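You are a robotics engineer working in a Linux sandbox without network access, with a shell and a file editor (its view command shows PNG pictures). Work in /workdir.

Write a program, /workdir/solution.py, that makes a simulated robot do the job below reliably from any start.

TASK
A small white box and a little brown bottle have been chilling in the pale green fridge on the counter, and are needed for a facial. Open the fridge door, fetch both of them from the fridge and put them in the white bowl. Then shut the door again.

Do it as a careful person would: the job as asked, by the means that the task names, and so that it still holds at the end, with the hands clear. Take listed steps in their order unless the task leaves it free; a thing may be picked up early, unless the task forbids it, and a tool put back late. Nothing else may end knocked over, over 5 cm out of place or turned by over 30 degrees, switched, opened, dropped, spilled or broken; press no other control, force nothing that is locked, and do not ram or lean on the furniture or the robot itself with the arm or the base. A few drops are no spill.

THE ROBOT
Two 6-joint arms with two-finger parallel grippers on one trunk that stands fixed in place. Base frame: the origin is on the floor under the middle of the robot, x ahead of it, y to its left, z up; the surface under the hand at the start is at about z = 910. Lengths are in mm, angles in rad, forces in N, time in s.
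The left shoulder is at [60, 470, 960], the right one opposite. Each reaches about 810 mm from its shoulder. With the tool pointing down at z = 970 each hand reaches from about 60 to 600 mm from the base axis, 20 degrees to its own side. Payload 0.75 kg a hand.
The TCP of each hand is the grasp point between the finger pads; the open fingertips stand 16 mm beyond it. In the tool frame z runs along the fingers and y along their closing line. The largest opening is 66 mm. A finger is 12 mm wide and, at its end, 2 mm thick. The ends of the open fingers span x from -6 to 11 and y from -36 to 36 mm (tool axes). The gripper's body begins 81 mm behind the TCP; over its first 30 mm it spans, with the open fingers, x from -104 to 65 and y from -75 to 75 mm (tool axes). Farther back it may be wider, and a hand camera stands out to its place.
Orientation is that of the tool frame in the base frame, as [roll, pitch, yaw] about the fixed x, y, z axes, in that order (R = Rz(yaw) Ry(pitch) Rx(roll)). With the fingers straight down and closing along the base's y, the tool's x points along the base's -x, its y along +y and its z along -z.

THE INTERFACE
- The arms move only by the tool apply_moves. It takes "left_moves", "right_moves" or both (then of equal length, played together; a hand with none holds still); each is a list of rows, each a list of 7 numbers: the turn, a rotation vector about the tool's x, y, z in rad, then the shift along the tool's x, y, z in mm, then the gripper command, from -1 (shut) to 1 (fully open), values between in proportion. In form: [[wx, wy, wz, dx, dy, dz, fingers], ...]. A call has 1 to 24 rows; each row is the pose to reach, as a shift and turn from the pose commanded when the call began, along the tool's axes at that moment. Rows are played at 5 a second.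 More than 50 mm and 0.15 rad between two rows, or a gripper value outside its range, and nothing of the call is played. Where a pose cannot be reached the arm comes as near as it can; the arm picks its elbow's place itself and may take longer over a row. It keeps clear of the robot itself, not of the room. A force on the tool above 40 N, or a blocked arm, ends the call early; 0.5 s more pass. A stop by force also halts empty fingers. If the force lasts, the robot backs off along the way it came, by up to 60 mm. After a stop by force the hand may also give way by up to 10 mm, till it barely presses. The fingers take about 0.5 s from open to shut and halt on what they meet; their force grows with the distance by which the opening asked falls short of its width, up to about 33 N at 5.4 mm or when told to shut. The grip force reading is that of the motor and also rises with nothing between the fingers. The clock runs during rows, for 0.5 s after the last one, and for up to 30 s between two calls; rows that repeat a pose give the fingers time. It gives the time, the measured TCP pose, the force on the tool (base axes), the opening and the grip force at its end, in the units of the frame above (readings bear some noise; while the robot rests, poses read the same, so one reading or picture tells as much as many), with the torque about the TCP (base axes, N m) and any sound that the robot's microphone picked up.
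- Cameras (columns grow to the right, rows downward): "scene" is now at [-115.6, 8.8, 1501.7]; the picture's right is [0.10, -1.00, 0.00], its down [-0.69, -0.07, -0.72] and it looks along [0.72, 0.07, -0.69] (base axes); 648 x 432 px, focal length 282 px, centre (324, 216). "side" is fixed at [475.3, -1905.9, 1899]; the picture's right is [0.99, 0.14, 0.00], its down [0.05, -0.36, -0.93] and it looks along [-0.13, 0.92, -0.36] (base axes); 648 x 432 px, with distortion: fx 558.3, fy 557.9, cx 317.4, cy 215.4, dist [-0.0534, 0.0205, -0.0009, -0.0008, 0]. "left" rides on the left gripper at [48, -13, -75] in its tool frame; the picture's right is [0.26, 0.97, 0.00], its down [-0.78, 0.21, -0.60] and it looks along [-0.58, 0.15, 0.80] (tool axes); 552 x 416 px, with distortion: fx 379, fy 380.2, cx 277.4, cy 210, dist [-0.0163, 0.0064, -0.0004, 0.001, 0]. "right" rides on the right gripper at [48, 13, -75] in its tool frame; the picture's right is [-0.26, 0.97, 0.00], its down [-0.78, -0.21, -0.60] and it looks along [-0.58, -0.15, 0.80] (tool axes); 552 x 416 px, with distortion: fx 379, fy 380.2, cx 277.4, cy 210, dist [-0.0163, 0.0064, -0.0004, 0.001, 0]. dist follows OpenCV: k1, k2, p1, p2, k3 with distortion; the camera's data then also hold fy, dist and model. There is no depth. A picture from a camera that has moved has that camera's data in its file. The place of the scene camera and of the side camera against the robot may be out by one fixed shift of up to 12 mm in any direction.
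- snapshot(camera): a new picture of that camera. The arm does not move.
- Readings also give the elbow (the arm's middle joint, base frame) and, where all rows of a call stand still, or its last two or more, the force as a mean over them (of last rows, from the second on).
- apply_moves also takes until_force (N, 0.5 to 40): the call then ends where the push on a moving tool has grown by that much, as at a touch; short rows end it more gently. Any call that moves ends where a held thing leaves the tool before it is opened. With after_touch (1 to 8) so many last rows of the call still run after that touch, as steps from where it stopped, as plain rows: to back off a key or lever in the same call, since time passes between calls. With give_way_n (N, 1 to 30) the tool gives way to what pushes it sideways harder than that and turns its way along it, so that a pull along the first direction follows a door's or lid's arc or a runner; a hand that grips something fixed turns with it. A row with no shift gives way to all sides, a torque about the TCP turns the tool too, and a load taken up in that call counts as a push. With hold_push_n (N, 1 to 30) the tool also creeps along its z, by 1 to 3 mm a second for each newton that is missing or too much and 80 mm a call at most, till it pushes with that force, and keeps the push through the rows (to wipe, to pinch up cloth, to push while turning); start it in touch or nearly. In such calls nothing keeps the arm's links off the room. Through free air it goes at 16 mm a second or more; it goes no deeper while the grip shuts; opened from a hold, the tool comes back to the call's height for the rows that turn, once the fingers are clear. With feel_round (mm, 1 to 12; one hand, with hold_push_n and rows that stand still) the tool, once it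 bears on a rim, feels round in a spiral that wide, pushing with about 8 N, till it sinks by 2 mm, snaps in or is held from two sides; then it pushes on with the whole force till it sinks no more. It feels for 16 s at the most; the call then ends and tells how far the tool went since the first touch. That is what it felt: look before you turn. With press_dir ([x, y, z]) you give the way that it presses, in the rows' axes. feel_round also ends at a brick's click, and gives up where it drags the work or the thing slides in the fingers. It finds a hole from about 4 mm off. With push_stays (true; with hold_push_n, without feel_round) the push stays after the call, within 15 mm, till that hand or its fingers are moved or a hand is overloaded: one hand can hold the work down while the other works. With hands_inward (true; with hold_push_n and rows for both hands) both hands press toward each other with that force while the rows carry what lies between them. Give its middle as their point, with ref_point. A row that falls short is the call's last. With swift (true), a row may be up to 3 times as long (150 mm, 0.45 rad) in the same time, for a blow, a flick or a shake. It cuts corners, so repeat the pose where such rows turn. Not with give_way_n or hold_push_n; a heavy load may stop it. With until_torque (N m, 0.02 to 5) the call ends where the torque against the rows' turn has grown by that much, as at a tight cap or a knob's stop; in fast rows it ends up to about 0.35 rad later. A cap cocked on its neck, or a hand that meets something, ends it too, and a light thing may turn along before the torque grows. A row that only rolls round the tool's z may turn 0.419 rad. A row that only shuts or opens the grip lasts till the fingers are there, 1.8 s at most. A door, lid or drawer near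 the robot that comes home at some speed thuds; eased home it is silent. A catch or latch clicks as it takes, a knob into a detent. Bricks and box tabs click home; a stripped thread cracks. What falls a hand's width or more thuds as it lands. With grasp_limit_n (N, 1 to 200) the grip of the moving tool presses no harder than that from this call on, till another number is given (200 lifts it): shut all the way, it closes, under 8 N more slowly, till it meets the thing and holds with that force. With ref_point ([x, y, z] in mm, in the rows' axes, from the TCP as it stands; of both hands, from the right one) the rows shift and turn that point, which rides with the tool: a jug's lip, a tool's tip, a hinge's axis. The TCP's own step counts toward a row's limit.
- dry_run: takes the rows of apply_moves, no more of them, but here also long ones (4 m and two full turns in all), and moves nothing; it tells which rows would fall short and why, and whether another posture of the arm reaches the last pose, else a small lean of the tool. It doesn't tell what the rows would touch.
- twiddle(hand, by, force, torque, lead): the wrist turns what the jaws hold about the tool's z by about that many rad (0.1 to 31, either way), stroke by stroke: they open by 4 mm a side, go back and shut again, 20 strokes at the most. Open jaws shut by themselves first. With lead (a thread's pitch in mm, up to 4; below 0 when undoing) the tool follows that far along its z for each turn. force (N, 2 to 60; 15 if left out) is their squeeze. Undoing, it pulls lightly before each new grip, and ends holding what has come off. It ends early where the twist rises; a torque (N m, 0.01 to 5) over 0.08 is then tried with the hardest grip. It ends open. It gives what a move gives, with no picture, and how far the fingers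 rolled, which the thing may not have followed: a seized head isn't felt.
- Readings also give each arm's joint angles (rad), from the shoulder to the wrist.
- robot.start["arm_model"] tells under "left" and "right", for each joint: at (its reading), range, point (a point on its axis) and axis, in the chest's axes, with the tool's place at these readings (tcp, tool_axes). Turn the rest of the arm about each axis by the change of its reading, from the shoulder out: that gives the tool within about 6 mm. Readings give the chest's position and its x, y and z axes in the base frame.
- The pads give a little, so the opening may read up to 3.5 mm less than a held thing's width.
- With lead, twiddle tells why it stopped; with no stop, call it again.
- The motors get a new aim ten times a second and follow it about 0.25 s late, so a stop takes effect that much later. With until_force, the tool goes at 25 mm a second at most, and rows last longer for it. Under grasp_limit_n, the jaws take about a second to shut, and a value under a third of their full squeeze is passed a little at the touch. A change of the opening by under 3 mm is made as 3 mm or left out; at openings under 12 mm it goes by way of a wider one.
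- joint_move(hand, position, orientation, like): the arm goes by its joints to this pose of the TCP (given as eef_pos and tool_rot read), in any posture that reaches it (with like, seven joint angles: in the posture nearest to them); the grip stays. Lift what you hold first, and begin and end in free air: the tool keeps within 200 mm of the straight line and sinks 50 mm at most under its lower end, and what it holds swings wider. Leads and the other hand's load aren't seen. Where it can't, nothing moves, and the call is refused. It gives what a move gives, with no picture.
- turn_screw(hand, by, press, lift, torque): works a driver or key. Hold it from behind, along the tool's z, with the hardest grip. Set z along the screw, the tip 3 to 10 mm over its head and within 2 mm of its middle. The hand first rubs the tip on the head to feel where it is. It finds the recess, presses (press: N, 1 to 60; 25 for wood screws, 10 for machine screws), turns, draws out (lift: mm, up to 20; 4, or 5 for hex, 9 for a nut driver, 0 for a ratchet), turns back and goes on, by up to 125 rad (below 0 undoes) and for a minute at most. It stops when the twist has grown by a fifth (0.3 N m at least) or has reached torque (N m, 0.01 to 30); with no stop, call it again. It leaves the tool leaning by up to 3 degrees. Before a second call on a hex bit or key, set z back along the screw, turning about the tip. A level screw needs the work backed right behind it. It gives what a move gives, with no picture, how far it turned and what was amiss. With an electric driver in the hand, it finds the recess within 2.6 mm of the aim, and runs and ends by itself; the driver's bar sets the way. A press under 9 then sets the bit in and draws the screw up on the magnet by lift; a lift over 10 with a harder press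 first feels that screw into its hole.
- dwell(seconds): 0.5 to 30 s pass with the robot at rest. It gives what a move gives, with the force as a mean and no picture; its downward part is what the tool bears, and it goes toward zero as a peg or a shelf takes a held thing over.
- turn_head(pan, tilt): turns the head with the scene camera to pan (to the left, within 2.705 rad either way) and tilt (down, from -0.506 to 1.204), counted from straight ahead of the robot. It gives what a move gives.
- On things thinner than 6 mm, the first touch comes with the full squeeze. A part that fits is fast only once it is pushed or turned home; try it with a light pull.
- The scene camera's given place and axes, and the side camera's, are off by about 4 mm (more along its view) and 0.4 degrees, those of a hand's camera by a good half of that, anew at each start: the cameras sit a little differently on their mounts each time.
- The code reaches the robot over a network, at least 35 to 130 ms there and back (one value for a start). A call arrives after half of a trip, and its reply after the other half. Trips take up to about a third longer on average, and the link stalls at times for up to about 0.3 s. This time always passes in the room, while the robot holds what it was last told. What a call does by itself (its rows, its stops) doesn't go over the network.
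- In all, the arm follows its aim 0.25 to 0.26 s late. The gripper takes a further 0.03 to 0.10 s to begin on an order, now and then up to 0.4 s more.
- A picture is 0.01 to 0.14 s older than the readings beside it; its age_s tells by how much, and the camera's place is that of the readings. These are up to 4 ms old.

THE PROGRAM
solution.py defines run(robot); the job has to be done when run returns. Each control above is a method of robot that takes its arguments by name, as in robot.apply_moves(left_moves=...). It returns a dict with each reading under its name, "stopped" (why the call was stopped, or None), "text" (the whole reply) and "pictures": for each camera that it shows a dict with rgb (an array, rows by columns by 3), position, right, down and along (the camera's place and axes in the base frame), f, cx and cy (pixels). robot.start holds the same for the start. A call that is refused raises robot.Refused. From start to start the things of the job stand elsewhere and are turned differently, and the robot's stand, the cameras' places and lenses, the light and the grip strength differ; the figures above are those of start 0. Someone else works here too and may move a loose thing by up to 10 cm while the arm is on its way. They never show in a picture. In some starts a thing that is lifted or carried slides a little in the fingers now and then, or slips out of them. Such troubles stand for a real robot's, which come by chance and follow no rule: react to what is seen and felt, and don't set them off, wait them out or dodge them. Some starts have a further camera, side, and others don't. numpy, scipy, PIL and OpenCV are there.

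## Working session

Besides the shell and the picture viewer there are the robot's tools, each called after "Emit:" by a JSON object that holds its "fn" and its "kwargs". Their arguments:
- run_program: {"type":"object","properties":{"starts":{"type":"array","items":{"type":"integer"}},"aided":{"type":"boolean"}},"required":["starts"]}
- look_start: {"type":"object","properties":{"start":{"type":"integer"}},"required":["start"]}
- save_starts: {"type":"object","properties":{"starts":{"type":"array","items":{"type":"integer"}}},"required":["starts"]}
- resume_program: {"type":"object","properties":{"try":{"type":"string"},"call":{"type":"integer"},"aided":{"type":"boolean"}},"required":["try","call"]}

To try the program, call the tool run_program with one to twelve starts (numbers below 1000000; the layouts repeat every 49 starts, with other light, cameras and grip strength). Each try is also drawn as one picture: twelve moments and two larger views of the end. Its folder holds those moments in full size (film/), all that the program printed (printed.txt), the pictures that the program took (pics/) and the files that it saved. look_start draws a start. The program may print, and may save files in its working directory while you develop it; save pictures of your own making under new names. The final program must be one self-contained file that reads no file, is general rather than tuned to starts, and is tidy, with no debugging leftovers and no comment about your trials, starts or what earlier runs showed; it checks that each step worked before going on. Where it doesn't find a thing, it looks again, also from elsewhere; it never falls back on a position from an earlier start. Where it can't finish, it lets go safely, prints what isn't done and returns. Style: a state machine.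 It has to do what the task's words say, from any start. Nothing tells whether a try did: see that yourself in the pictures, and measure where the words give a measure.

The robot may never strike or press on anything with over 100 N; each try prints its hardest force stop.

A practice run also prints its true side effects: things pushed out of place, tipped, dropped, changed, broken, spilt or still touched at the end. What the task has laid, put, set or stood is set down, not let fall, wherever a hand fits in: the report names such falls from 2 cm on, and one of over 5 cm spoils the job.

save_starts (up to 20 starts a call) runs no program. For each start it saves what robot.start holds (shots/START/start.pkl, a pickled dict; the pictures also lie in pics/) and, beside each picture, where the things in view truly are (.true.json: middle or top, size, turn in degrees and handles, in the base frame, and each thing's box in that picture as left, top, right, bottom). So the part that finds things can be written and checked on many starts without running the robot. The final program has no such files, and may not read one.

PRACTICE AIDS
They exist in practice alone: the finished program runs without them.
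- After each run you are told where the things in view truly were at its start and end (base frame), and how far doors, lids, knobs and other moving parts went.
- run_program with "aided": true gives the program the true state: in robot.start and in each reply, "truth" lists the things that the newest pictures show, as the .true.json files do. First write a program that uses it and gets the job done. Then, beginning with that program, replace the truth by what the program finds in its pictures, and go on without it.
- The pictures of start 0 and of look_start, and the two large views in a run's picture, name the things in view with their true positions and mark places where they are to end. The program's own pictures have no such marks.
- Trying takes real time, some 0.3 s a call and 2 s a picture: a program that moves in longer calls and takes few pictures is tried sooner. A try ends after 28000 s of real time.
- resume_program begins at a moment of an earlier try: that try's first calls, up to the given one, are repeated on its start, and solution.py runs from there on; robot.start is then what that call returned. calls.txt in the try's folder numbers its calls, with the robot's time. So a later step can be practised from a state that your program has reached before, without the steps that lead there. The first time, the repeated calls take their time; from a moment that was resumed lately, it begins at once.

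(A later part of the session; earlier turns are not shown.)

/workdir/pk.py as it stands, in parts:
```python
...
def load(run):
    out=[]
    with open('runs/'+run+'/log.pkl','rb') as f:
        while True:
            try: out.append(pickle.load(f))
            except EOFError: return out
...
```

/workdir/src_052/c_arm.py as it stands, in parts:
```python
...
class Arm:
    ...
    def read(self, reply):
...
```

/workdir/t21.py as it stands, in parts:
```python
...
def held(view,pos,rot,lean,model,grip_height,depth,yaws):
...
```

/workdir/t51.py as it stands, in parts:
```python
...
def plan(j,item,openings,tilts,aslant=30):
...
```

View /workdir/runs/053_start405/film.png

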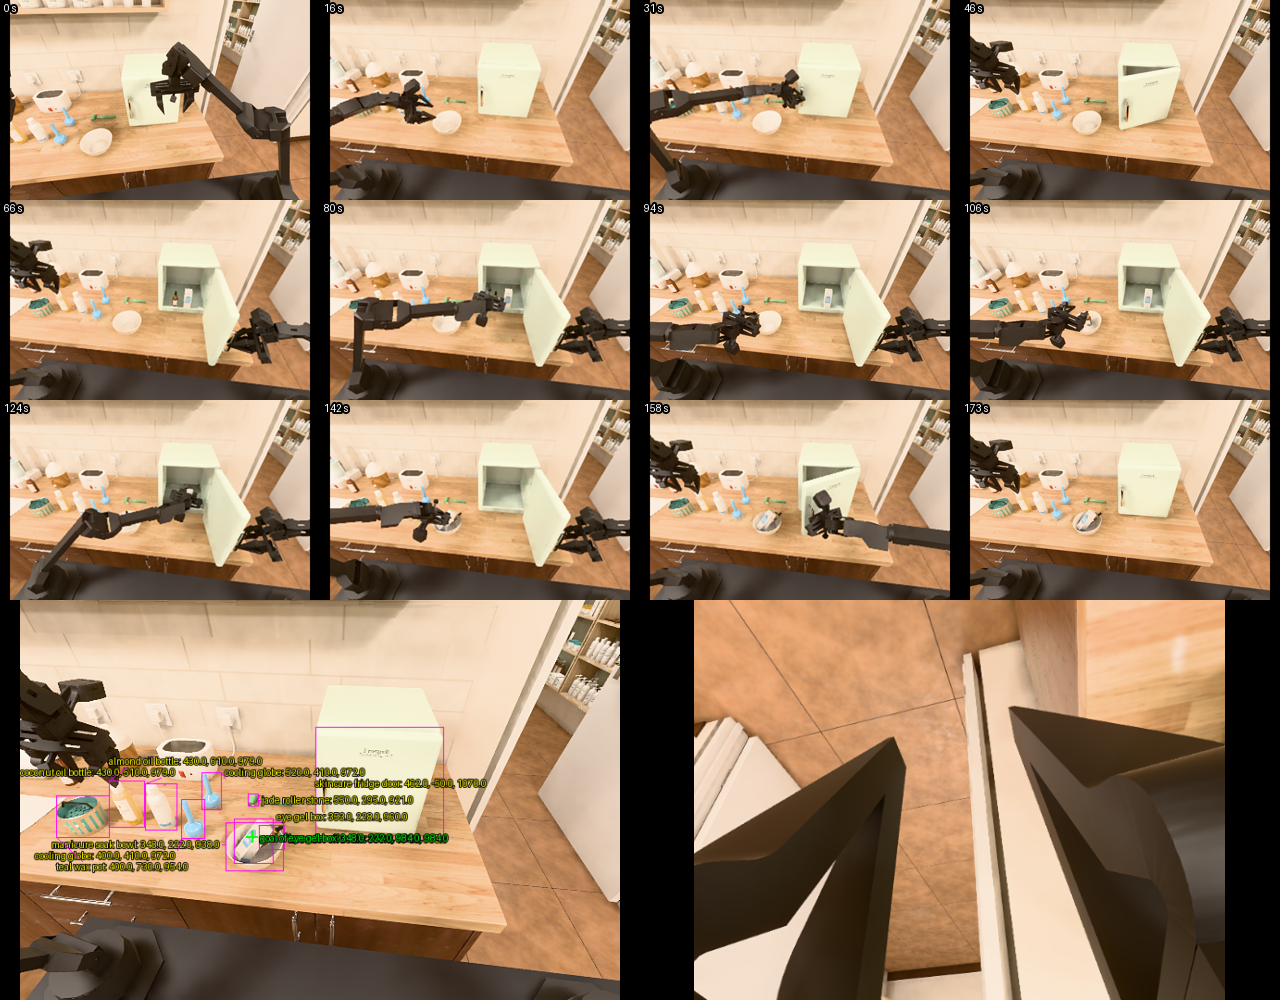

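```bash
cd /workdir && ls runs/053_start405 runs/053_start405/pics runs/053_start405/film && cut -c1-220 runs/053_start405/calls.txt | sed -n 85,125p; cat pk.py; cat sh.py
```

```text
runs/053_start405:
calls.txt
film
film.png
pics
printed.txt
solution.py

runs/053_start405/film:
00_0s.png
01_16s.png
02_31s.png
03_46s.png
04_66s.png
05_80s.png
06_94s.png
07_106s.png
08_124s.png
09_142s.png
10_158s.png
11_173s.png

runs/053_start405/pics:
000_left.json
000_left.png
000_right.json
000_right.png
000_scene.json
000_scene.png
000_side.json
000_side.png
004_scene.json
004_scene.png
007_scene.json
007_scene.png
008_left.json
008_left.png
014_left.json
014_left.png
017_left.json
017_left.png
020_left.json
020_left.png
024_scene.json
024_scene.png
041_scene.json
041_scene.png
048_scene.json
048_scene.png
051_right.json
051_right.png
056_right.json
056_right.png
059_right.json
059_right.png
073_scene.json
073_scene.png
075_left.json
075_left.png
079_left.json
079_left.png
081_left.json
081_left.png
092_scene.json
092_scene.png
093_left.json
093_left.png
095_scene.json
095_scene.png
096_left.json
096_left.png
104_scene.json
104_scene.png
105_left.json
105_left.png
109_scene.json
109_scene.png
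113_left.json
113_left.png
116_left.json
116_left.png
118_left.json
118_left.png
129_scene.json
129_scene.png
130_left.json
130_left.png
132_scene.json
132_scene.png
133_left.json
133_left.png
142_scene.json
142_scene.png
143_left.json
143_left.png
147_scene.json
147_scene.png
164_scene.json
164_scene.png
85 99.3 s apply_moves
86 100.3 s apply_moves
87 101.9 s apply_moves
88 103.1 s apply_moves
89 104.5 s apply_moves
90 105.7 s apply_moves
91 105.7 s snapshot
92 105.9 s snapshot
93 107.1 s apply_moves
94 108.5 s apply_moves
95 109.7 s apply_moves
96 109.8 s snapshot
97 113.3 s apply_moves
98 114.3 s apply_moves
99 115.3 s apply_moves
100 115.4 s snapshot
101 116.9 s apply_moves
102 117.0 s snapshot
103 118.3 s apply_moves
104 118.3 s snapshot
105 119.6 s apply_moves
106 120.6 s apply_moves
107 123.8 s apply_moves
108 125.0 s apply_moves
109 125.9 s apply_moves
110 127.8 s apply_moves
111 128.6 s apply_moves
112 131.2 s apply_moves
113 131.3 s snapshot
114 131.4 s snapshot
115 133.9 s apply_moves
116 134.0 s snapshot
117 134.2 s snapshot
118 137.1 s apply_moves
119 138.1 s apply_moves
120 139.1 s apply_moves
121 140.7 s apply_moves
122 142.1 s apply_moves
123 143.5 s apply_moves
124 145.1 s apply_moves
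125 145.2 s snapshot
import pickle,sys,cv2,numpy as np
def load(run):
    out=[]
    with open('runs/'+run+'/log.pkl','rb') as f:
        while True:
            try: out.append(pickle.load(f))
            except EOFError: return out
if __name__=='__main__':
    ims=[]
    for a in sys.argv[1:]:
        run,ns=a.split(':'); L=load(run)
        for n in ns.split(','):
            tag,cam,d=next(x for x in L if x[2]['n']==int(n))
            im=cv2.resize(np.asarray(d['pictures'][cam]['rgb'])[:,:,::-1].copy(),(460,330),interpolation=cv2.INTER_AREA)
            cv2.putText(im,run[4:]+' '+n,(4,16),0,0.5,(0,0,255),1); ims.append(im)
    while len(ims)%3: ims.append(ims[0]*0)
    cv2.imwrite('m.png',np.vstack([np.hstack(ims[i:i+3]) for i in range(0,len(ims),3)]))
import sys,re
run=sys.argv[1];lo=int(sys.argv[2]) if len(sys.argv)>2 else 0;hi=int(sys.argv[3]) if len(sys.argv)>3 else 9999;full=len(sys.argv)>4
n=0;last={}
for l in open('runs/'+run+'/log.txt'):
    l=l.rstrip();m=re.match(r'(\d+) ',l)
    if m: n=int(m.group(1))
    if 'SNAP' in l:
        a,b=re.match(r'(.*SNAP \w+) ?(.*)',l).groups();out=[]
        for x in b.split('|'):
            x=x.strip()
            if x and last.get(x.split()[0])!=x: out.append(x);last[x.split()[0]]=x
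        l=a+' '+' | '.join(out)
    elif m and not full:
        if 'settle' in l and 'STOP' not in l: continue
        l=re.sub(r' lead \[[^\]]*\]','',l);l=re.sub(r' q \[[^\]]*\]','',l);l=re.sub(r' gf [\d.]+','',l)
    l=re.sub(r'^(\d+) \S*?(\w+) ',r'\1 \2 ',l)
    if lo<=n<=hi: print(re.sub(r" (left|right)( joints allow|_mean).*","",re.sub(r" +"," ",l)).replace('[ ','[')[:260])
```

```bash
cd /workdir && cat > mp.py <<'E'
import sys,cv2,numpy as np,glob
ims=[]
for a in sys.argv[1:]:
    run,ns=a.split(':')
    for n in ns.split(','):
        f=sorted(glob.glob('runs/%s/pics/%s*.png'%(run,n)))[0]
        im=cv2.resize(cv2.imread(f),(460,346),interpolation=cv2.INTER_AREA)
        cv2.putText(im,run[4:]+' '+n,(4,16),0,0.5,(0,0,255),1); ims.append(im)
while len(ims)%3: ims.append(ims[0]*0)
cv2.imwrite('m.png',np.vstack([np.hstack(ims[i:i+3]) for i in range(0,len(ims),3)]))
E
python3 mp.py 053_start405:081,093,096,105,118,130,133,143,142
```

```text
(no output)
```

View /workdir/m.png

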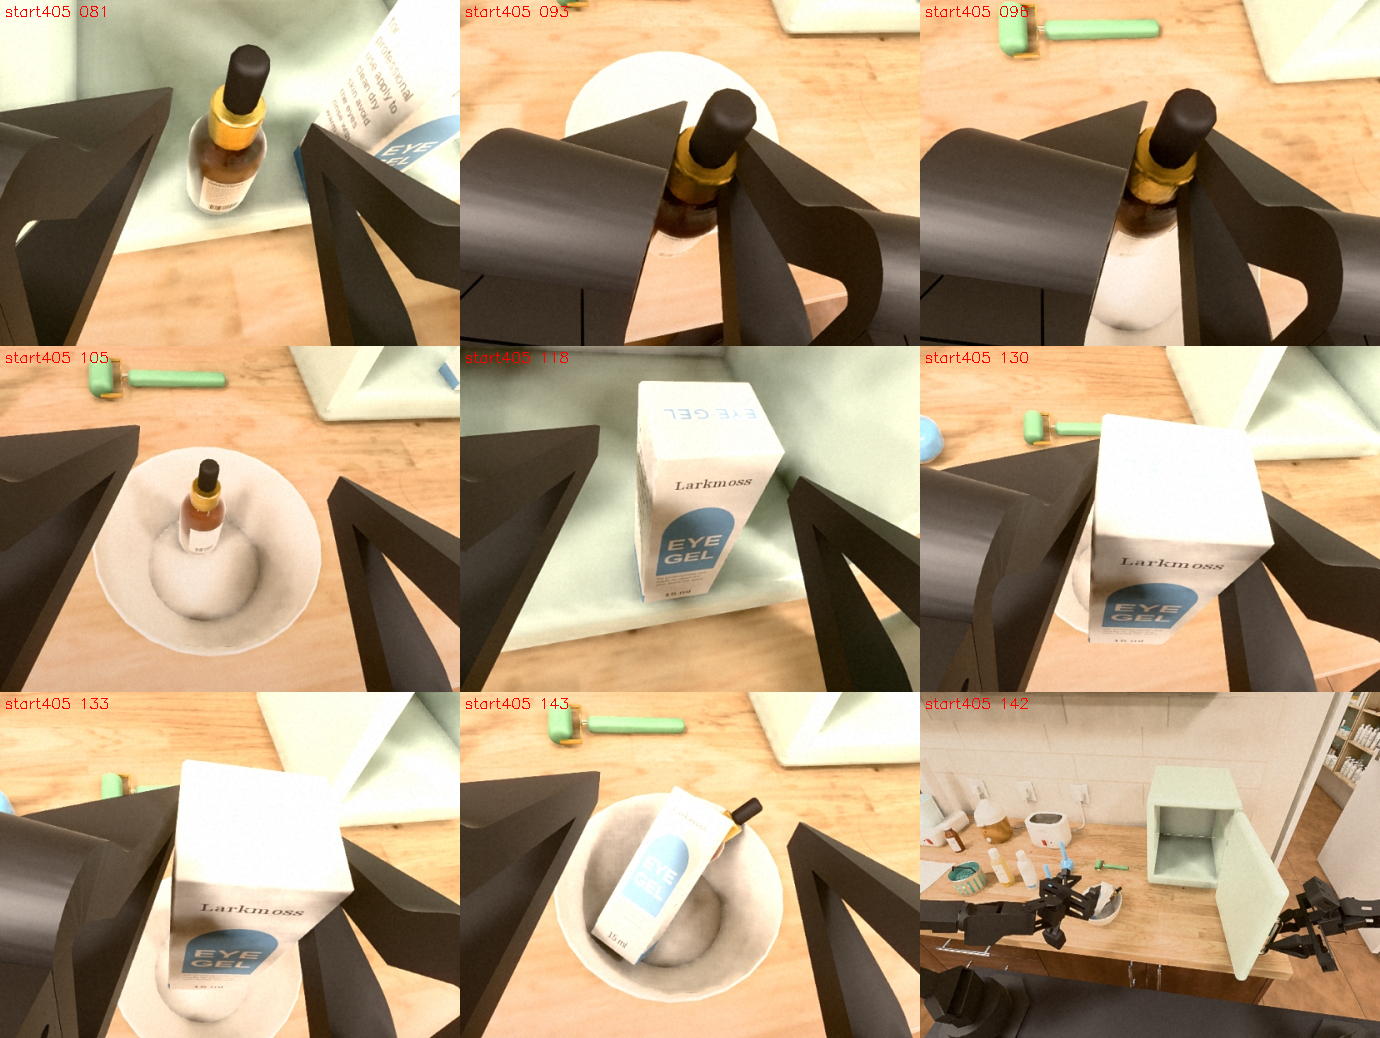

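```bash
cd /workdir && cp solution.py final_053.py && cat mk.sh && sh mk.sh && cat src/z_dev.py && grep -n "log(" src/d_job.py | cut -c1-200
```

```text
cat src/a_head.py src/b_vision.py src/c_arm.py src/d_job.py src/z_dev.py > solution.py

# ---------------------------------------------------------------- DEV ONLY
import pickle, sys
np.set_printoptions(precision=1, suppress=True, linewidth=220)
TR = {}
NAMES = {'skincare fridge door': 'door', 'skincare fridge': 'fridge', 'eye gel box': 'box', 'lavender oil bottle': 'bottle', 'manicure soak bowl': 'bowl'}
def log(*a):
    with open('log.txt', 'a') as f: print(*a, file=f)
def caller():
    f = sys._getframe(2); out = []
    while f is not None and f.f_code.co_name not in ('run', '_run'):
        if f.f_code.co_name not in ('follow', 'try_follow', 'move', 'call', '<lambda>', '<listcomp>', '<genexpr>'): out.append(f.f_code.co_name)
        f = f.f_back
    return '.'.join(out[::-1][-3:])
class Spy:
    def __init__(s, robot):
        s.robot = robot; s.start = robot.start; s.Refused = robot.Refused; s.n = 0; s.last = robot.start; s.job = None
    def __getattr__(s, name):
        def call(**k):
            r = getattr(s.robot, name)(**k); s.n += 1; tag = caller()
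            for x in r.get('truth', []) or []:
                if x['name'] in NAMES: TR[NAMES[x['name']]] = x
            if name == 'snapshot':
                d = dict(r); d['arms'] = {h: (np.array(s.last[h + '_eef_pos']), Rotation.from_euler('xyz', s.last[h + '_tool_rot']).as_matrix(), s.last[h + '_grip_width'], s.last[h + '_joint angles']) for h in ('left', 'right')}
                d['TR'] = dict(TR); d['n'] = s.n
                with open('log.pkl', 'ab') as f: pickle.dump((tag, k['camera'], d), f)
                log(s.n, tag, 'SNAP', k['camera'], *['%s %s %s %s|' % (n, [int(c) for c in x['centre']], x.get('yaw', x.get('now')), x.get('tilt', '') or '') for n, x in TR.items()])
            else:
                s.last = r
                hs = [k['hand']] if 'hand' in k else [h for h in ('left', 'right') if h + '_moves' in k]
                extra = [l[:160] for l in r['text'].split('\n') if not l.startswith((*[h + k for h in ('left', 'right') for k in ('_eef', '_tool', '_contact', '_moment', '_grip', '_finger', '_joint', '_elbow', ' joints allow', '_mean')], 'chest', 'head', 'time_s', 'truth', 'stops so', 'stopped in'))]
                for h in hs:
                    a = getattr(s.job, h); p = np.array(r[h + '_eef_pos'])
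                    log(s.n, tag, h[0], 't%.0f' % r['time_s'], 'at', p, 'err', p - a.goal, 'lead', a.lead, 'F', np.array(r[h + '_contact_force']), 'w', r[h + '_grip_width'], 'gf', r[h + '_finger_force'], 'q', np.round(r[h + '_joint angles'], 2).tolist(), ('STOP ' + r['stopped'][:110]) if r['stopped'] else '', *extra)
            return r
        return call
_Job = Job
class Job(_Job):
    def __init__(s, robot):
        robot.job = s
        _Job.__init__(s, robot)
_run = run
def run(robot):
    _run(Spy(robot))
183:        log('   see_bowl', bowl.pos, 'q%.2f s%.2f' % (share, score))
194:        log('   see_cabinet', fridge.pos, round(fridge.yaw, 1), 'q%.2f s%.2f' % (share, score))
210:            log('   see_door', door.pos, round(door.yaw, 1), 'q%.2f' % share, 'free', moved.pos, round(moved.yaw, 1), 'q%.2f' % moved_share)
225:        log('   see_in_fridge', item.name, pose.pos, 's%.2f' % score)
246:                    log('   see_anywhere', item.name, inside, lying, len(spots), pose.pos, pose.rot[:, 2], 's%.2f q%.2f' % (score, share))
298:            log('   far look', back, 'leeway %.0f' % arm.leeway(spot, level_view))
303:            log('   handle far', seen.pos - handle.pos, 'q%.2f' % plain)
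319:            log('   handle near', seen.pos - handle.pos, 'q%.2f' % plain, 'shift', arm.shift)
344:        log('   anchor', miss, 'shift', arm.shift, 'angle %.1f' % self.angle)
378:            log('   advance %.1f R %.1f T %.1f draw %.1f swivel %.1f' % ((arm.pos - start) @ out, -arm.force @ inward, -arm.force @ across, draw, swivel))
406:        log('   slid %.1f' % np.linalg.norm(after.pos - before.pos), 'came %.1f' % ((start - arm.pos) @ self.fridge.rot[:, 0]))
488:        log('   spot_bowl', self.bowl_shift, Rotation.from_matrix(seen.rot).as_rotvec() * 57.3, 'q%.2f' % share)
550:            log('   bowl slid', self.bowl_slid)
562:        log('   marks', item.name, item.has_colour(b - r, r - g).sum())
568:            log('   in bowl: standing %.2f lying %.2f' % (standing, lying), pose.rot[:, 2])
600:        log('   held', arm.rot.T @ (seen.pos - arm.pos), Rotation.from_matrix(upright.T @ seen.rot).as_euler('zyx', degrees=True), 'q%.2f' % share)
620:        log('   rest', *[(round(p[0], 1), p[1], p[2], round(p[3].lean)) for p in [max(plans, key=lambda plan: plan[0])]])
644:            log('   fridge', fridge.pos, round(fridge.yaw, 1), 'q%.2f s%.2f' % (share, score))
657:            log('   lack %.1f' % self.bowl_in_way())
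728:            log('   votes', *[x for m, p, i in leads for x in ('%.2f' % m, p.pos, p.rot[:, 2], i, '|')])
739:        log('   plan', item.name, 'merit %.1f' % merit, around, lean, roll, 'room %.0f' % self.room(pos - self.item_shift, rot, item), 'stretch %.0f' % arm.stretch(pos, rot))
753:            log('   item', guess.pos - item.pose.pos, Rotation.from_matrix(guess.rot @ item.pose.rot.T).as_rotvec() * 57.3, 'q%.2f' % share)
855:        log('   shut? click', arm.heard_click, 'angle %.1f' % self.angle)
918:        log('== ' + state)
923:            log('!! %s: %s' % (state, trouble))
```

Emit:
{"fn": "run_program", "kwargs": {"starts": [405,413], "aided": true}}

```text
start 405: the program ran to its end; ended at 173 s after 146 calls; force stops 0; side effects: eye gel box was let fall 4 cm into its place; picture: runs/054_start405/film.png
truly, at the start (base frame, mm): skincare fridge door middle [463.0, -49.0, 1070.0], turned to 0.0 degrees (shut 0.0, open 115.0); manicure soak bowl middle [349.0, 223.0, 938.0], turned 117.0 degrees; coconut oil bottle middle [430.0, 510.0, 979.0], turned -90.0 degrees; cooling globe middle [400.0, 410.0, 972.0], turned 90.0 degrees; almond oil bottle middle [430.0, 610.0, 979.0], turned -90.0 degrees; cooling globe middle [520.0, 410.0, 972.0], turned 90.0 degrees; skincare fridge power switch middle [530.0, -189.0, 960.0], turned to -10.0 degrees (shut -10.0, open 10.0); teal wax pot middle [400.0, 730.0, 954.0], turned 90.0 degrees; skincare fridge middle [620.0, -50.0, 1065.0], turned -90.0 degrees; jade roller stone middle [550.0, 295.0, 921.0], turned to 1.6 degrees (shut 0.0, open 360.0); massage oil warmer power switch middle [626.0, 555.0, 945.0], turned to -10.0 degrees (shut -10.0, open 10.0); jade roller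 middle [550.0, 233.0, 918.0], turned 180.0 degrees; massage oil warmer middle [680.0, 550.0, 965.0], turned -90.0 degrees
truly, at the end (base frame, mm): skincare fridge door middle [462.0, -50.0, 1070.0], turned to 0.0 degrees (shut 0.0, open 115.0); lavender oil bottle middle [382.0, 192.0, 958.0], turned 68.0 degrees; manicure soak bowl middle [347.0, 221.0, 938.0], turned 113.0 degrees; eye gel box middle [376.0, 235.0, 963.0], turned -2.0 degrees; coconut oil bottle middle [430.0, 510.0, 979.0], turned -90.0 degrees; cooling globe middle [400.0, 410.0, 972.0], turned 90.0 degrees; almond oil bottle middle [430.0, 610.0, 979.0], turned -90.0 degrees; cooling globe middle [520.0, 410.0, 972.0], turned 90.0 degrees; teal wax pot middle [400.0, 730.0, 954.0], turned 90.0 degrees; jade roller stone middle [550.0, 295.0, 921.0], turned to 1.6 degrees (shut 0.0, open 360.0); skincare fridge power switch middle [530.0, -190.0, 960.0], turned to -10.0 degrees (shut -10.0, open 10.0)
truly, parts that move: skincare fridge door turns from 0 (shut) to 115 (open) degrees: 0 at the start, 0 to 96.2 on the way, 0 at the end; skincare fridge power switch turns from -10 (shut) to 10 (open) degrees: -10 at the start, -10 to -10 on the way, -10 at the end; jade roller stone turns from 0 (shut) to 360 (open) degrees: 1.6 at the start, 1.6 to 1.6 on the way, 1.6 at the end; massage oil warmer power switch turns from -10 (shut) to 10 (open) degrees: -10 at the start, -10 to -10 on the way, -10 at the end
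Both are in the bowl and the door is shut.

start 413: the program ran to its end; ended at 179 s after 156 calls; force stops 0; side effects: none; picture: runs/054_start413/film.png
truly, at the start (base frame, mm): skincare fridge door middle [463.0, -49.0, 1070.0], turned to 0.0 degrees (shut 0.0, open 115.0); manicure soak bowl middle [428.0, 245.0, 938.0], turned 172.0 degrees; coconut oil bottle middle [430.0, 510.0, 979.0], turned -90.0 degrees; cooling globe middle [400.0, 410.0, 972.0], turned 90.0 degrees; almond oil bottle middle [430.0, 610.0, 979.0], turned -90.0 degrees; cooling globe middle [520.0, 410.0, 972.0], turned 90.0 degrees; teal wax pot middle [400.0, 730.0, 954.0], turned 90.0 degrees; jade roller stone middle [550.0, 295.0, 921.0], turned to 1.6 degrees (shut 0.0, open 360.0); skincare fridge middle [620.0, -50.0, 1065.0], turned -90.0 degrees; massage oil warmer power switch middle [626.0, 555.0, 945.0], turned to -10.0 degrees (shut -10.0, open 10.0); jade roller middle [550.0, 233.0, 918.0], turned 180.0 degrees; massage oil warmer middle [680.0, 550.0, 965.0], turned -90.0 degrees
truly, at the end (base frame, mm): skincare fridge door middle [462.0, -49.0, 1070.0], turned to 0.0 degrees (shut 0.0, open 115.0); lavender oil bottle middle [449.0, 239.0, 961.0], turned 100.0 degrees; manicure soak bowl middle [428.0, 245.0, 938.0], turned 172.0 degrees; eye gel box middle [408.0, 243.0, 966.0], turned 91.0 degrees; coconut oil bottle middle [430.0, 510.0, 979.0], turned -90.0 degrees; cooling globe middle [400.0, 410.0, 972.0], turned 90.0 degrees; almond oil bottle middle [430.0, 610.0, 979.0], turned -90.0 degrees; cooling globe middle [520.0, 410.0, 972.0], turned 90.0 degrees; teal wax pot middle [400.0, 730.0, 954.0], turned 90.0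 degrees; jade roller stone middle [550.0, 295.0, 921.0], turned to 1.6 degrees (shut 0.0, open 360.0); skincare fridge power switch middle [529.0, -189.0, 960.0], turned to -10.0 degrees (shut -10.0, open 10.0)
truly, parts that move: skincare fridge door turns from 0 (shut) to 115 (open) degrees: 0 at the start, 0 to 102.7 on the way, 0 at the end; jade roller stone turns from 0 (shut) to 360 (open) degrees: 1.6 at the start, 1.6 to 1.6 on the way, 1.6 at the end; massage oil warmer power switch turns from -10 (shut) to 10 (open) degrees: -10 at the start, -10 to -10 on the way, -10 at the end; skincare fridge power switch turns from -10 (shut) to 10 (open) degrees: -10 at the start, -10 to -10 on the way, -10 at the end
Both are in the bowl and the door is shut.
```

```bash
cd /workdir && python3 sh.py 054_start405 80 150 full | grep -v "^ *see_cab" | cut -c1-230; grep -n "rest\|held\|spot_bowl" runs/054_start413/log.txt | cut -c1-200
```

```text
80 carry l t95 at [284.1 243.6 1055.1] err [3.1 -5.8 5. ] lead [2.2 -3. 10.7] F [6. -9.2 0.3] w 11.2 gf 14.5 q [1.25, -0.49, 0.0, 2.36, -1.06, 0.95, -1.63]
81 overview SNAP scene bottle [279, 240, 1045] 92.0 3
 see_bowl [351.1 231. 910. ] q1.00 s0.59
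82 look SNAP left 
 held [2.2 1.1 -7.2] [0.4 2.1 -1.4] q0.53
 spot_bowl [-2.7 0.2 -8.2] [-2.9 2.1 -0. ] q0.97
 rest (np.float64(5.4), np.float64(34.0), array([28. , -6.4, 69. ]), 3)
83 carry l t97 at [367.4 225.7 1054.6] err [-1.2 -1. 3.8] lead [2.2 -3. 10.7] F [-7.4 7.8 -3.6] w 11.2 gf 14.5 q [0.95, -0.3, 0.0, 2.19, -1.0, 0.68, -1.82]
84 overview SNAP scene bottle [362, 221, 1043] 92.0 4
 see_bowl [351. 230.5 910. ] q1.00 s0.56
85 look SNAP left 
 held [2.5 1.9 -5. ] [-0.1 3.7 -0.6] q0.48
 spot_bowl [-2.7 0.2 -8.2] [5.4 -7.9 -0. ] q0.28
 rest (np.float64(5.3), np.float64(32.5), array([26.3, -5.6, 70.2]), 4)
86 carry l t100 at [373.3 223.8 1004.8] err [1.7 -2. 10.8] lead [2.2 -3. 10.7] F [0.3 -1.2 5.6] w 11.2 gf 15.1 q [0.94, -0.21, 0.0, 2.31, -1.32, 0.59, -1.44]
87 settle l t101 at [372.8 224.6 995.8] err [1.2 -1.2 1.8] lead [0.9 -1.4 2. ] F [-0.9 -1.9 5.8] w 11.2 gf 14.7 q [0.94, -0.19, 0.0, 2.33, -1.38, 0.58, -1.38]
88 settle l t102 at [371.6 226.3 993. ] err [-0. 0.5 -1. ] lead [-0.1 -0.4 0.5] F [1.7 -2. 5. ] w 11.2 gf 14.9 q [0.94, -0.19, 0.0, 2.34, -1.38, 0.58, -1.37]
89 carry l t104 at [374.1 223.1 973.9] err [-0.4 -2. 4.9] lead [-0.1 -0.4 0.5] F [-1.4 0.1 9.9] w 11.2 gf 14.7 q [0.94, -0.14, 0.0, 2.38, -1.55, 0.56, -1.18]
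90 grip l t105 at [374.4 223.5 973.5] err [-0.1 -1.6 4.5] lead [-0.1 -0.4 0.5] F [-1.3 -2.7 8.7] w 27.2 gf 0.0 q [0.93, -0.14, 0.0, 2.38, -1.56, 0.56, -1.18]
91 place l t106 at [345.7 232.7 998.5] err [-0.2 0.2 -14.3] lead [-0.1 -0.4 0.5] F [4.3 -1.7 -7.8] w 27.2 gf 0.0 q [1.01, -0.27, 0.0, 2.38, -1.29, 0.65, -1.45]
92 sight_bowl l t108 at [303.9 238.4 1053.3] err [-0.8 -3.5 -8.5] lead [-0.1 -0.4 0.5] F [6.8 -11.3 0.7] w 66.0 gf 0.0 q [1.22, -0.45, 0.0, 2.41, -1.3, 0.88, -1.43]
93 overview SNAP scene bottle [366, 217, 961] 86.0
 see_bowl [351.3 231.1 910. ] q0.98 s0.59
94 look SNAP left 
 spot_bowl [1.9 -0.3 -6.8] [-2.9 3.1 0. ] q0.97
 marks bottle 2372
 in bowl: standing 0.54 lying 0.06 [1. -0. -0.1]
== find_item
95 grip l t109 at [303.8 238.6 1053.1] err [-0.9 -3.3 -8.7] lead [-0.1 -0.4 0.5] F [5.9 -9.6 -0.9] w 66.0 gf 0.1 q [1.22, -0.45, 0.0, 2.41, -1.3, 0.88, -1.43]
96 withdraw l t110 at [304.6 237.5 1126.5] err [-0.1 -4.4 -13.5] lead [-0.1 -0.4 0.5] F [3.8 -1.4 -8.3] w 66.0 gf 0.0 q [1.22, -0.51, 0.0, 2.2, -1.1, 0.99, -1.76]
97 travel l t111 at [282.2 296.1 1192. ] err [2.2 -3.9 -8. ] lead [0. 0. 4.] F [2.3 -1.1 -6.2] w 66.0 gf 0.1 q [1.26, -0.62, 0.0, 2.0, -0.96, 1.35, -1.96]
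98 overview SNAP scene 
 see_bowl [351.3 231.4 910. ] q1.00 s0.70
 see_in_fridge box [501. -62.1 1010.5] s0.55
== pick
 plan box merit 11.6 -15.0 20.0 0.0 room 16 stretch 574
99 pick l t115 at [412.2 -40.8 1062.9] err [-4.5 2.2 -5.8] lead [0. 0. 4.] F [-6.7 14.6 -0.9] w 66.0 gf 0.1 q [1.22, 0.52, 0.0, 1.24, -1.25, 0.94, -1.61]
100 settle l t116 at [416.9 -44.4 1067.7] err [0.2 -1.4 -1. ] lead [3.6 -1.8 8.6] F [-7.4 18.3 -3.2] w 66.0 gf 0.1 q [1.21, 0.53, 0.0, 1.2, -1.24, 0.94, -1.64]
101 look SNAP left 
 item [-0.5 -1.1 -10.3] [-3.9 1.3 2.8] q0.92
102 pick l t118 at [459.9 -49.5 1046.9] err [0.7 -0.3 -3.5] lead [3.6 -1.8 8.6] F [-10. 19.6 -1.8] w 66.0 gf 0.0 q [1.14, 0.63, 0.0, 1.1, -1.23, 0.88, -1.68]
103 settle l t119 at [460. -50.5 1048.8] err [0.8 -1.3 -1.6] lead [3.1 -1.5 11.5] F [-8.3 18.4 -2.2] w 66.0 gf 0.0 q [1.14, 0.63, 0.0, 1.09, -1.22, 0.87, -1.69]
104 look SNAP left 
 item [1.7 -1.7 -8. ] [-3.8 1.9 2.9] q0.91
105 pick l t120 at [489.6 -58.1 1042.7] err [0.6 -1. 0.4] lead [3.1 -1.5 11.5] F [-11.8 21. -2.4] w 66.0 gf 0.1 q [1.09, 0.73, 0.0, 0.95, -1.17, 0.86, -1.77]
106 look SNAP left 
 item [1.9 -2.9 -7. ] [-3.6 2.2 2.9] q0.89
107 pick l t121 at [511.9 -65.6 1033.4] err [-0.2 -1.2 -1.4] lead [3.1 -1.5 11.5] F [-14. 22.2 -2.6] w 66.0 gf 0.0 q [1.06, 0.82, 0.0, 0.8, -1.12, 0.85, -1.85]
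108 grip l t124 at [513.6 -66.4 1033.8] err [1.5 -2. -1. ] lead [3.1 -1.5 11.5] F [3.9 -7.5 5.5] w 35.0 gf 4.6 q [1.06, 0.82, 0.0, 0.8, -1.13, 0.84, -1.84]
== lift
109 carry l t126 at [513. -65.5 1051.8] err [3.7 -1.8 -13. ] lead [3.1 -1.5 11.5] F [-7.7 16.2 -6.3] w 35.0 gf 5.1 q [1.06, 0.82, 0.0, 0.74, -1.06, 0.88, -1.95]
110 carry l t127 at [496. -63.8 1050.7] err [6.6 -5.4 -26.1] lead [3.1 -1.5 11.5] F [15.2 -27.1 -0.5] w 35.0 gf 5.1 q [1.09, 0.77, 0.0, 0.82, -1.09, 0.89, -1.91]
111 carry l t129 at [427.6 -48.8 1084.4] err [6.3 -8.6 -20.4] lead [3.1 -1.5 11.5] F [10.5 -22.7 0.5] w 35.0 gf 5.5 q [1.19, 0.56, 0.0, 1.08, -1.16, 0.96, -1.79]
== place
112 carry l t129 at [427.4 -48.6 1084.4] err [6.1 -8.4 -19.8] lead [3.1 -1.5 11.5] F [8.3 -19.6 -0.5] w 35.0 gf 4.9 q [1.19, 0.56, 0.0, 1.09, -1.16, 0.96, -1.79]
113 carry l t132 at [284.9 243.6 1108.5] err [5. -6.1 4.3] lead [3.1 -1.5 11.5] F [4.7 -9.1 1.5] w 35.0 gf 4.9 q [1.34, -0.55, 0.0, 2.35, -1.28, 1.04, -1.52]
114 overview SNAP scene box [275, 238, 1087] 78.0 3
 see_bowl [351.3 230.9 910. ] q1.00 s0.61
115 look SNAP left box [275, 239, 1087] 78.0 3
 held [0.8 2.2 -9.9] [5.7 -1.7 -4.3] q0.64
 rest (np.float64(5.8), np.float64(23.5), array([-6.4, 4.7, 89.2]), 1)
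116 carry l t135 at [340.5 237.6 1113.4] err [1.5 0.4 6. ] lead [3.1 -1.5 11.5] F [-6.1 7.7 -5.5] w 35.0 gf 5.4 q [1.06, -0.46, 0.0, 2.23, -1.18, 0.8, -1.7]
117 overview SNAP scene box [330, 232, 1091] 78.0 1
 see_bowl [351. 231.1 910. ] q1.00 s0.65
118 look SNAP left 
 held [-3.2 1.6 15.2] [5.3 -30.5 -2.4] q0.55
 rest (np.float64(5.7), np.float64(53.5), array([-21.9, 5.5, 107.5]), 2)
119 carry l t138 at [327.3 237.1 1038.7] err [-0.7 0.1 6. ] lead [3.1 -1.5 11.5] F [-8. 8. -5.9] w 35.0 gf 5.4 q [0.93, -0.32, 0.0, 2.1, -0.49, 0.91, -2.26]
120 settle l t139 at [328.5 235.5 1037. ] err [0.5 -1.5 4.3] lead [3.6 -1.6 6.7] F [-3. 0.1 4.8] w 35.0 gf 5.3 q [0.93, -0.31, 0.0, 2.1, -0.49, 0.9, -2.25]
121 settle l t140 at [329.6 236.7 1034.1] err [1.6 -0.3 1.4] lead [3.3 -0.4 3.3] F [-1.1 -2. 6.4] w 35.0 gf 5.1 q [0.92, -0.31, 0.0, 2.11, -0.49, 0.88, -2.25]
122 carry l t142 at [333.8 235.1 1013.5] err [2.8 -1.2 5.8] lead [3.3 -0.4 3.3] F [0.9 -1.9 7.8] w 34.0 gf 7.7 q [0.92, -0.28, 0.0, 2.16, -0.54, 0.8, -2.19]
123 grip l t143 at [333.5 235.9 1010.4] err [2.5 -0.4 2.7] lead [3.3 -0.4 3.3] F [-0.1 -1. 5. ] w 50.0 gf 0.2 q [0.91, -0.28, 0.0, 2.17, -0.53, 0.8, -2.19]
124 place l t144 at [314.5 243.1 1051.9] err [3.7 1.7 -9. ] lead [3.3 -0.4 3.3] F [1.5 -1.1 -8.5] w 50.0 gf 0.1 q [0.95, -0.36, 0.0, 2.08, -0.47, 0.99, -2.26]
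125 sight_bowl l t146 at [312.7 239.4 1058.4] err [3.4 -2.6 -4.8] lead [3.3 -0.4 3.3] F [6.9 -9.7 3.1] w 66.0 gf 0.0 q [1.17, -0.44, 0.0, 2.39, -1.28, 0.85, -1.47]
126 overview SNAP scene bowl [347, 221, 938] 113.0 | bottle [382, 192, 958] 68.0 43 | box [376, 235, 963] -2.0 53
 see_bowl [347.9 228.9 910. ] q0.77 s0.38
127 look SNAP left 
 spot_bowl [2.6 -0.3 -7. ] [-3.2 2.9 -0. ] q0.84
 marks box 1057
== find_item
128 grip l t148 at [312.6 239.6 1058.2] err [3.3 -2.4 -5. ] lead [3.3 -0.4 3.3] F [5.7 -9.8 0.7] w 66.0 gf 0.1 q [1.18, -0.44, 0.0, 2.39, -1.28, 0.85, -1.47]
129 withdraw l t149 at [313.8 239.5 1128.3] err [4.5 -2.5 -11.7] lead [3.3 -0.4 3.3] F [1.6 -3.2 -8.4] w 66.0 gf 0.0 q [1.17, -0.51, 0.0, 2.19, -1.08, 0.95, -1.8]
130 travel l t150 at [281. 296.6 1193.6] err [1. -3.4 -6.4] lead [0. 0. 4.] F [3.6 -0.4 -7.6] w 66.0 gf 0.0 q [1.27, -0.62, 0.0, 2.0, -0.96, 1.36, -1.96]
131 overview SNAP scene 
 see_bowl [348.3 230. 910. ] q0.86 s0.59
== clear_way
 lack -75.4
== shut_door
132 joint_move l t153 at [258.6 449.9 1200.6] err [-21.4 149.9 0.6] lead [0. 0. 4.] F [-5.8 -1.2 -12.3] w 66.0 gf 0.2 q [0.14, -0.56, 0.0, 1.62, -0.04, 1.84, 0.11]
133 grip r t154 at [213.4 -235.7 1063.7] err [3.1 0.1 4.2] lead [-0. -0. -2.7] F [1.1 -0.2 -0.1] w 11.5 gf 32.9 q [0.5, -0.67, 0.0, 2.41, 0.91, 0.99, -1.34]
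 anchor [-3.1 -5.1 0. ] shift [0.8 -10.1 -1.1] angle 95.7
134 swing r t156 at [218.4 -106.6 1061.4] err [-3.9 -5. 1.9] lead [-0. -0. -2.7] F [-4.9 -9.5 0.4] w 11.8 gf 32.8 q [1.19, -0.37, 0.0, 2.2, -0.15, 0.39, 0.19]
135 swing r t159 at [294.9 4.8 1059.1] err [-5.5 -2.8 -0.3] lead [-0. -0. -2.7] F [-5.4 -13.9 -0.9] w 11.2 gf 33.0 q [1.27, 0.11, 0.0, 1.73, -0.87, 0.58, 1.11]
136 swing r t161 at [394.8 52.8 1057.5] err [-3.4 -1.5 -1.8] lead [-0. -0. -2.7] F [-6.6 -20.2 -0.9] w 10.8 gf 33.0 q [1.21, 0.45, 0.0, 1.35, -1.23, 0.76, 1.48]
137 press_home r t162 at [401. 54.6 1057.6] err [-3.4 -1. -1.6] lead [-0. -0. -2.7] F [-8. -20.7 -0.4] w 9.0 gf 33.2 q [1.21, 0.47, 0.0, 1.32, -1.24, 0.77, 1.49]
138 press_home r t162 at [407.8 55.6 1057.5] err [-1.6 -0.9 -1.7] lead [-0. -0. -2.7] F [-7. -20.8 0.7] w 9.0 gf 33.0 q [1.2, 0.49, 0.0, 1.29, -1.25, 0.78, 1.5]
139 press_home r t163 at [411.6 56.3 1057.3] err [-2.9 -1.1 -1.9] lead [-0. -0. -2.7] F [-7.2 -19.7 -0.2] w 9.0 gf 32.8 q [1.2, 0.51, 0.0, 1.28, -1.25, 0.8, 1.51]
140 press_home r t164 at [417.8 57.2 1057.4] err [-5.6 1.6 -1.8] lead [-0. -0. -2.7] F [-7.9 -16.4 -0.7] w 9.0 gf 33.5 q [1.19, 0.52, 0.0, 1.26, -1.26, 0.8, 1.52]
141 press_home r t165 at [423.8 57. 1057.5] err [-8.6 3.3 -1.7] lead [-0. -0. -2.7] F [-11.9 -19.1 -0.4] w 9.0 gf 32.9 q [1.18, 0.53, 0.0, 1.24, -1.28, 0.8, 1.52] heard: click
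142 relax r t166 at [423.4 56.8 1057.6] err [-0.4 -0.2 -1.6] lead [-0. -0. -2.7] F [0. -7. 0.6] w 9.0 gf 33.0 q [1.18, 0.54, 0.0, 1.24, -1.28, 0.81, 1.53]
143 grip r t167 at [423.3 56.8 1057.5] err [-0.5 -0.2 -1.7] lead [-0. -0. -2.7] F [-1.5 -1.6 -0.4] w 32.0 gf 0.0 q [1.18, 0.54, 0.0, 1.24, -1.28, 0.81, 1.53]
144 leave_handle r t170 at [293.1 -56.2 1151.9] err [0.3 5.5 -7.9] lead [-0. -0. -2.7] F [5.1 16. 2.5] w 32.0 gf 0.0 q [1.41, -0.0, 0.0, 1.71, -1.24, 1.06, 1.51]
145 joint_move r t173 at [265.2 -449.2 1195.8] err [-27.6 -387.5 36. ] lead [0. 0. 4.] F [2.6 2.9 -9.2] w 32.0 gf 0.0 q [0.14, -0.54, 0.0, 1.62, -0.04, 1.84, 0.13]
146 overview SNAP scene door [462, -50, 1070] 0.0
 see_door [452.6 -174.4 909.9] 0.4 q0.74 free [454.8 -175.3 910. ] 1.1 q0.74
 see_bowl [348.3 229.8 910. ] q0.86 s0.59
 shut? click True angle 0.5
== return_bowl
== finish
12:   spot_bowl [-5.9  2.6 -2.1] [ 0.5 -0.2  0. ] q1.00
140:   held [ 1.7 -1.4 -6.4] [ 0.4 -0.9  0.9] q0.59
141:   spot_bowl [-10.3   1.7  -2.2] [ 0.2 -0.9  0. ] q0.85
142:   rest (np.float64(5.9), np.float64(32.5), array([27. , -4.8, 69.3]), 1)
147:   held [ 1.8  0.1 -5.1] [ 1.6  0.1 -0.1] q0.57
148:   spot_bowl [-10.3   1.7  -2.2] [10.  -1.7  0.1] q0.10
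149:   rest (np.float64(5.8), np.float64(31.0), array([26. , -2.9, 70. ]), 1)
159:   spot_bowl [-9.   1.6 -2.1] [ 0.5 -0.1  0. ] q1.00
199:   held [-0.6 -0.4 -5.2] [ 7.2 -2.6  0.1] q0.73
200:   rest (np.float64(5.9), np.float64(22.0), array([-11.2,   0.8,  91.9]), 1)
205:   held [ 0.7  1.1 -4. ] [ 7.2 -2.4  0. ] q0.58
206:   rest (np.float64(5.9), np.float64(22.0), array([-12.5,   2.9,  91.1]), 1)
216:   spot_bowl [-5.6  2.2 -2. ] [ 0.5 -0.1  0. ] q0.94
```

```bash
cd /workdir && ls *.py | tr '\n' ' '; echo; ls runs | wc -l; du -sh runs; grep -n -A18 "def see_held" src/d_job.py; for r in runs/0[3-5]*; do [ -f $r/log.txt ] && grep -H "   held" $r/log.txt; done | sed 's#runs/##; s#/log.txt:##' | awk '{print}' > /tmp/held.txt; wc -l /tmp/held.txt; python3 - <<'E'
import re
for l in open('/tmp/held.txt'):
    n=[float(x) for x in re.findall(r'-?\d+\.\d*',l.split('held')[1])]
    if len(n)==7 and (abs(n[4])>12 or n[6]<0.42): print(l.rstrip()[:120])
E
```

```text
cam.py e1.py e2.py e3.py e4.py ed.py final_037.py final_053.py kin.py lg.py lib0.py lib1.py mkfinal.py mont.py mp.py pk.py rep.py sh.py solution.py summ.py t1.py t10.py t11.py t12.py t13.py t14.py t15.py t16.py t17.py t18.py t19.py t2.py t20.py t21.py t22.py t23.py t24.py t25.py t26.py t27.py t28.py t29.py t3.py t30.py t31.py t32.py t33.py t34.py t35.py t36.py t37.py t38.py t39.py t4.py t40.py t41.py t42.py t43.py t44.py t45.py t46.py t47.py t48.py t49.py t5.py t50.py t51.py t52.py t53.py t54.py t55.py t56.py t57.py t58.py t59.py t6.py t60.py t7.py t8.py t9.py tv.py vis.py x1.py x10.py x2.py x3.py x4.py x5.py x6.py x7.py x8.py x9.py 
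236
9.7G	runs
591:    def see_held(self, view):
592-        """The held item's pose in the hand's axes; it may have slid or swung in the fingers."""
593-        arm, item, (around, lean) = self.left, self.item, self.plan
594-        hand, upright = Pose(arm.pos, arm.rot), arm.rot @ tool(0, lean, 180).T
595-        model = [(name, part - UP * item.grip_height) for name, part in item.in_hand]
596-        turns = [arm.rot @ tool(0, lean + a, 180).T @ spin(b) for a in sorted(span(70, 7), key=abs) if -25 < lean + a < 95
597-                 for b in item.headings_in_hand(arm.width, around)]
598-        between_pads = hand.at(grid(np.arange(-18, 28, 3), span(3, 3), np.arange(-18, 28, 3)))
599-        seen, share = best_fit(view, model, between_pads, turns, 9, 4, (4, 4, 4))
600-        log('   held', arm.rot.T @ (seen.pos - arm.pos), Rotation.from_matrix(upright.T @ seen.rot).as_euler('zyx', degrees=True), 'q%.2f' % share)
601-        if share < 0.38:
602-            seen = Pose(arm.pos - arm.rot[:, 2] * item.depth(lean), upright)
603-        view.hide(seen.at(item.hull - UP * item.grip_height), 12)
604-        return Pose(hand.local(seen.at(-UP * item.grip_height)), arm.rot.T @ seen.rot)
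605-
606-    def plan_rest(self, held):
607-        """How to rest the held item in the bowl, as upright as the hand has room for.
608-
609-        Gives the fingers' lean, the hand's place and the item's pose, both from the bowl's foot.
354 /tmp/held.txt
030_start124   held [-13.1  -1.4  -1.2] [ -3.6 -16.1  -5.5] q0.62
030_start124   held [-12.5   0.1  -0.8] [ -3.3 -16.5  -6.8] q0.62
031_start108   held [12.7  0.5 24.2] [ -5.7 -55.9  -5.3] q0.47
032_start138   held [-11.1   1.6   0.9] [-0.6 -5.3 -1. ] q0.38
032_start138   held [-1.6  1.6 -5.9] [  3.1 -13.    0.8] q0.66
033_start146   held [ 2.9 -0.3 -6.3] [-1.6  1.7 -0.6] q0.41
034_start161   held [-14.9  -2.6  -6.3] [ 14.4 -11.    5.2] q0.38
034_start161   held [-19.6   1.7  -1.5] [ 17.  -13.6  -1.1] q0.48
035_start13   held [-6.9  0.2 22.2] [  1.6 -13.6   2.3] q0.50
035_start13   held [-17.1   1.2  11.1] [-2.8 -8.1 -6.4] q0.40
035_start13   held [-6.9 -1.3 22.4] [  1.9 -14.3   2.4] q0.48
035_start14   held [-2.5  2.5 -4.4] [3.3 1.1 5.2] q0.41
035_start23   held [-8.3 -0.7 10.9] [  5.2 -36.8   0.5] q0.66
035_start25   held [-2.3 -0.3 14.9] [  2.3 -19.4   1.9] q0.64
035_start25   held [-5.4  0.1 11.4] [  2.9 -23.7   2. ] q0.46
035_start29   held [ 8.5  1.5 32.3] [ -1.1 -55.3   1.4] q0.69
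035_start29   held [ 8.   1.4 31.9] [ -1.6 -63.    1.2] q0.46
035_start36   held [-2.2 -1.9 21. ] [ -1.2 -31.1  -2.8] q0.67
035_start36   held [-8.7 -1.  -2.7] [ -6.3 -34.1  -4.1] q0.43
035_start36   held [-9.  -3.6 -1.8] [ -4.3 -45.3   4.9] q0.42
036_start23   held [ -2.7  -0.4 -10.2] [  3.9 -13.4  -1. ] q0.66
043_start216   held [-1.1  2.5 -4.3] [ 4.5 -9.4  0.4] q0.41
043_start325   held [-11.3   1.4  17.6] [ -0.6 -23.3  -2.6] q0.41
043_start395   held [-0.8  1.4 -5.9] [ 7.4 -8.1 -1.7] q0.40
044_start15   held [ 23.9  -3.8 -25.5] [ -0.1 -24.   -5.9] q0.43
044_start15   held [ 28.5  -3.6 -21.5] [ 0.9 -6.8 -2.8] q0.30
044_start15   held [ 22.8  -3.1 -22.5] [ -2.8 -25.8  -2.5] q0.31
044_start15   held [16.5 -1.2 11.5] [  2.9 -47.4   6.2] q0.52
044_start216   held [ 0.9  1.7 -5.9] [ 3.5 -3.4  0.2] q0.39
044_start244   held [-2.6 -1.2  2.6] [ -2.1 -31.   -1.4] q0.48
044_start244   held [-2.9 -1.5  2.5] [  1.  -30.5  -0.8] q0.46
044_start244   held [-2.7 -0.3  2.4] [ -1.7 -31.   -2.8] q0.48
044_start8   held [ 11.9   0.8 -23.1] [ 0.1 -6.6  0.1] q0.34
044_start8   held [ 10.2   0.2 -23.8] [ 0.5 -9.1 -3.4] q0.41
045_start15   held [-16.7   1.2  28.4] [  1.  -40.8   1. ] q0.29
045_start15   held [-3.7  0.8 24. ] [  0.5 -43.    0.4] q0.34
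045_start8   held [ 1.7 -0.2  6.9] [ 0.5 -2.2 -0.7] q0.41
046_start19   held [ 29.5   1.5 -22.4] [ 0.7  7.6 -0.9] q0.31
046_start19   held [ 23.7   0.5 -26.1] [ -3.2 -18.2  -7.2] q0.30
046_start21   held [ 25.8  -1.  -24.2] [ -1.8 -19.   -8.1] q0.35
046_start21   held [ 26.9  -1.  -21.4] [ -0.8 -11.2  -5.1] q0.24
046_start27   held [ 26.7  -4.3 -27.4] [ -2.  -19.6  -6.2] q0.41
046_start27   held [ 9.5 -3.6 -2.4] [ -1.1 -24.4   0.5] q0.21
046_start27   held [ 23.4  -2.5 -22.2] [ -0.8 -25.6  -1.3] q0.20
046_start36   held [14.  -1.6 -6. ] [  1.5 -17.7  -0.6] q0.43
046_start36   held [13.3 -3.9 -9.3] [ -2.  -21.9  -7.8] q0.46
047_start15   held [-1.1 -1.6 12.2] [ -0.7 -12.2   0.8] q0.48
047_start3   held [-14.3  -0.1  -7.1] [  1.  -19.5  -2.9] q0.64
047_start3   held [ 26.9  -3.2 -23.7] [  1.4 -18.   -5.5] q0.34
047_start3   held [ 26.3  -4.1 -23.5] [ -2.5 -21.9  -5.3] q0.35
047_start30   held [0.7 0.9 4.8] [-0.7  0.6 -0. ] q0.41
052_start27   held [-20.5  -4.4  -7.2] [11.2 13.4  7.5] q0.40
052_start27   held [ 7.8 -2.6 15.2] [  4.3 -29.   -0.2] q0.59
052_start27   held [-19.5  -1.4 -16.7] [ 6.3 -1.5  1.3] q0.37
052_start40   held [-0.4 -1.5  4.2] [  1.4 -13.2   0.7] q0.46
052_start40   held [-0.5 -1.8  5.6] [  0.5 -14.1   0.9] q0.44
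054_start405   held [-3.2  1.6 15.2] [  5.3 -30.5  -2.4] q0.55
```

```bash
cd /workdir && cat > t61.py <<'E'
# collect the pictures of held items with truth
import glob,re,pickle,numpy as np
from pk import load
out=[]
for d in sorted(glob.glob('runs/0[3-5]*')):
    run=d[5:]
    try: lines=open(d+'/log.txt').read().split('\n')
    except FileNotFoundError: continue
    if not any('   held' in l for l in lines): continue
    L={x[2]['n']:x for x in load(run)}
    n=0;plan=None;k=0
    for l in lines:
        m=re.match(r'(\d+) ',l)
        if m: n=int(m.group(1))
        m=re.match(r'\s+plan (\w+) merit \S+ (\S+) (\S+)',l)
        if m: plan=(m.group(1),float(m.group(2)),float(m.group(3)));k=0;grip=n
        if l.startswith('   held') and n in L and plan:
            tag,cam,x=L[n]
            tr=x['TR'].get(plan[0])
            fresh=any(t['name'] in('eye gel box','lavender oil bottle') and t['name'].endswith(plan[0]) for t in x.get('truth',[]) or [])
            out.append(dict(run=run,n=n,plan=plan,k=k,grip=grip,pic=x['pictures']['left'],arm=x['arms']['left'],tr=tr,fresh=fresh,old=l));k+=1
pickle.dump(out,open('held.pkl','wb'));print(len(out),sum(o['fresh'] for o in out));print(out[-1]['tr'])
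E
python3 t61.py
```

```text
354 354
{'name': 'eye gel box', 'centre': [420.0, 252.0, 1087.0], 'size': [36.0, 32.0, 105.0], 'yaw': 93.0, 'tilt': 1, 'foot_top_z': [1034.0, 1140.0]}
```

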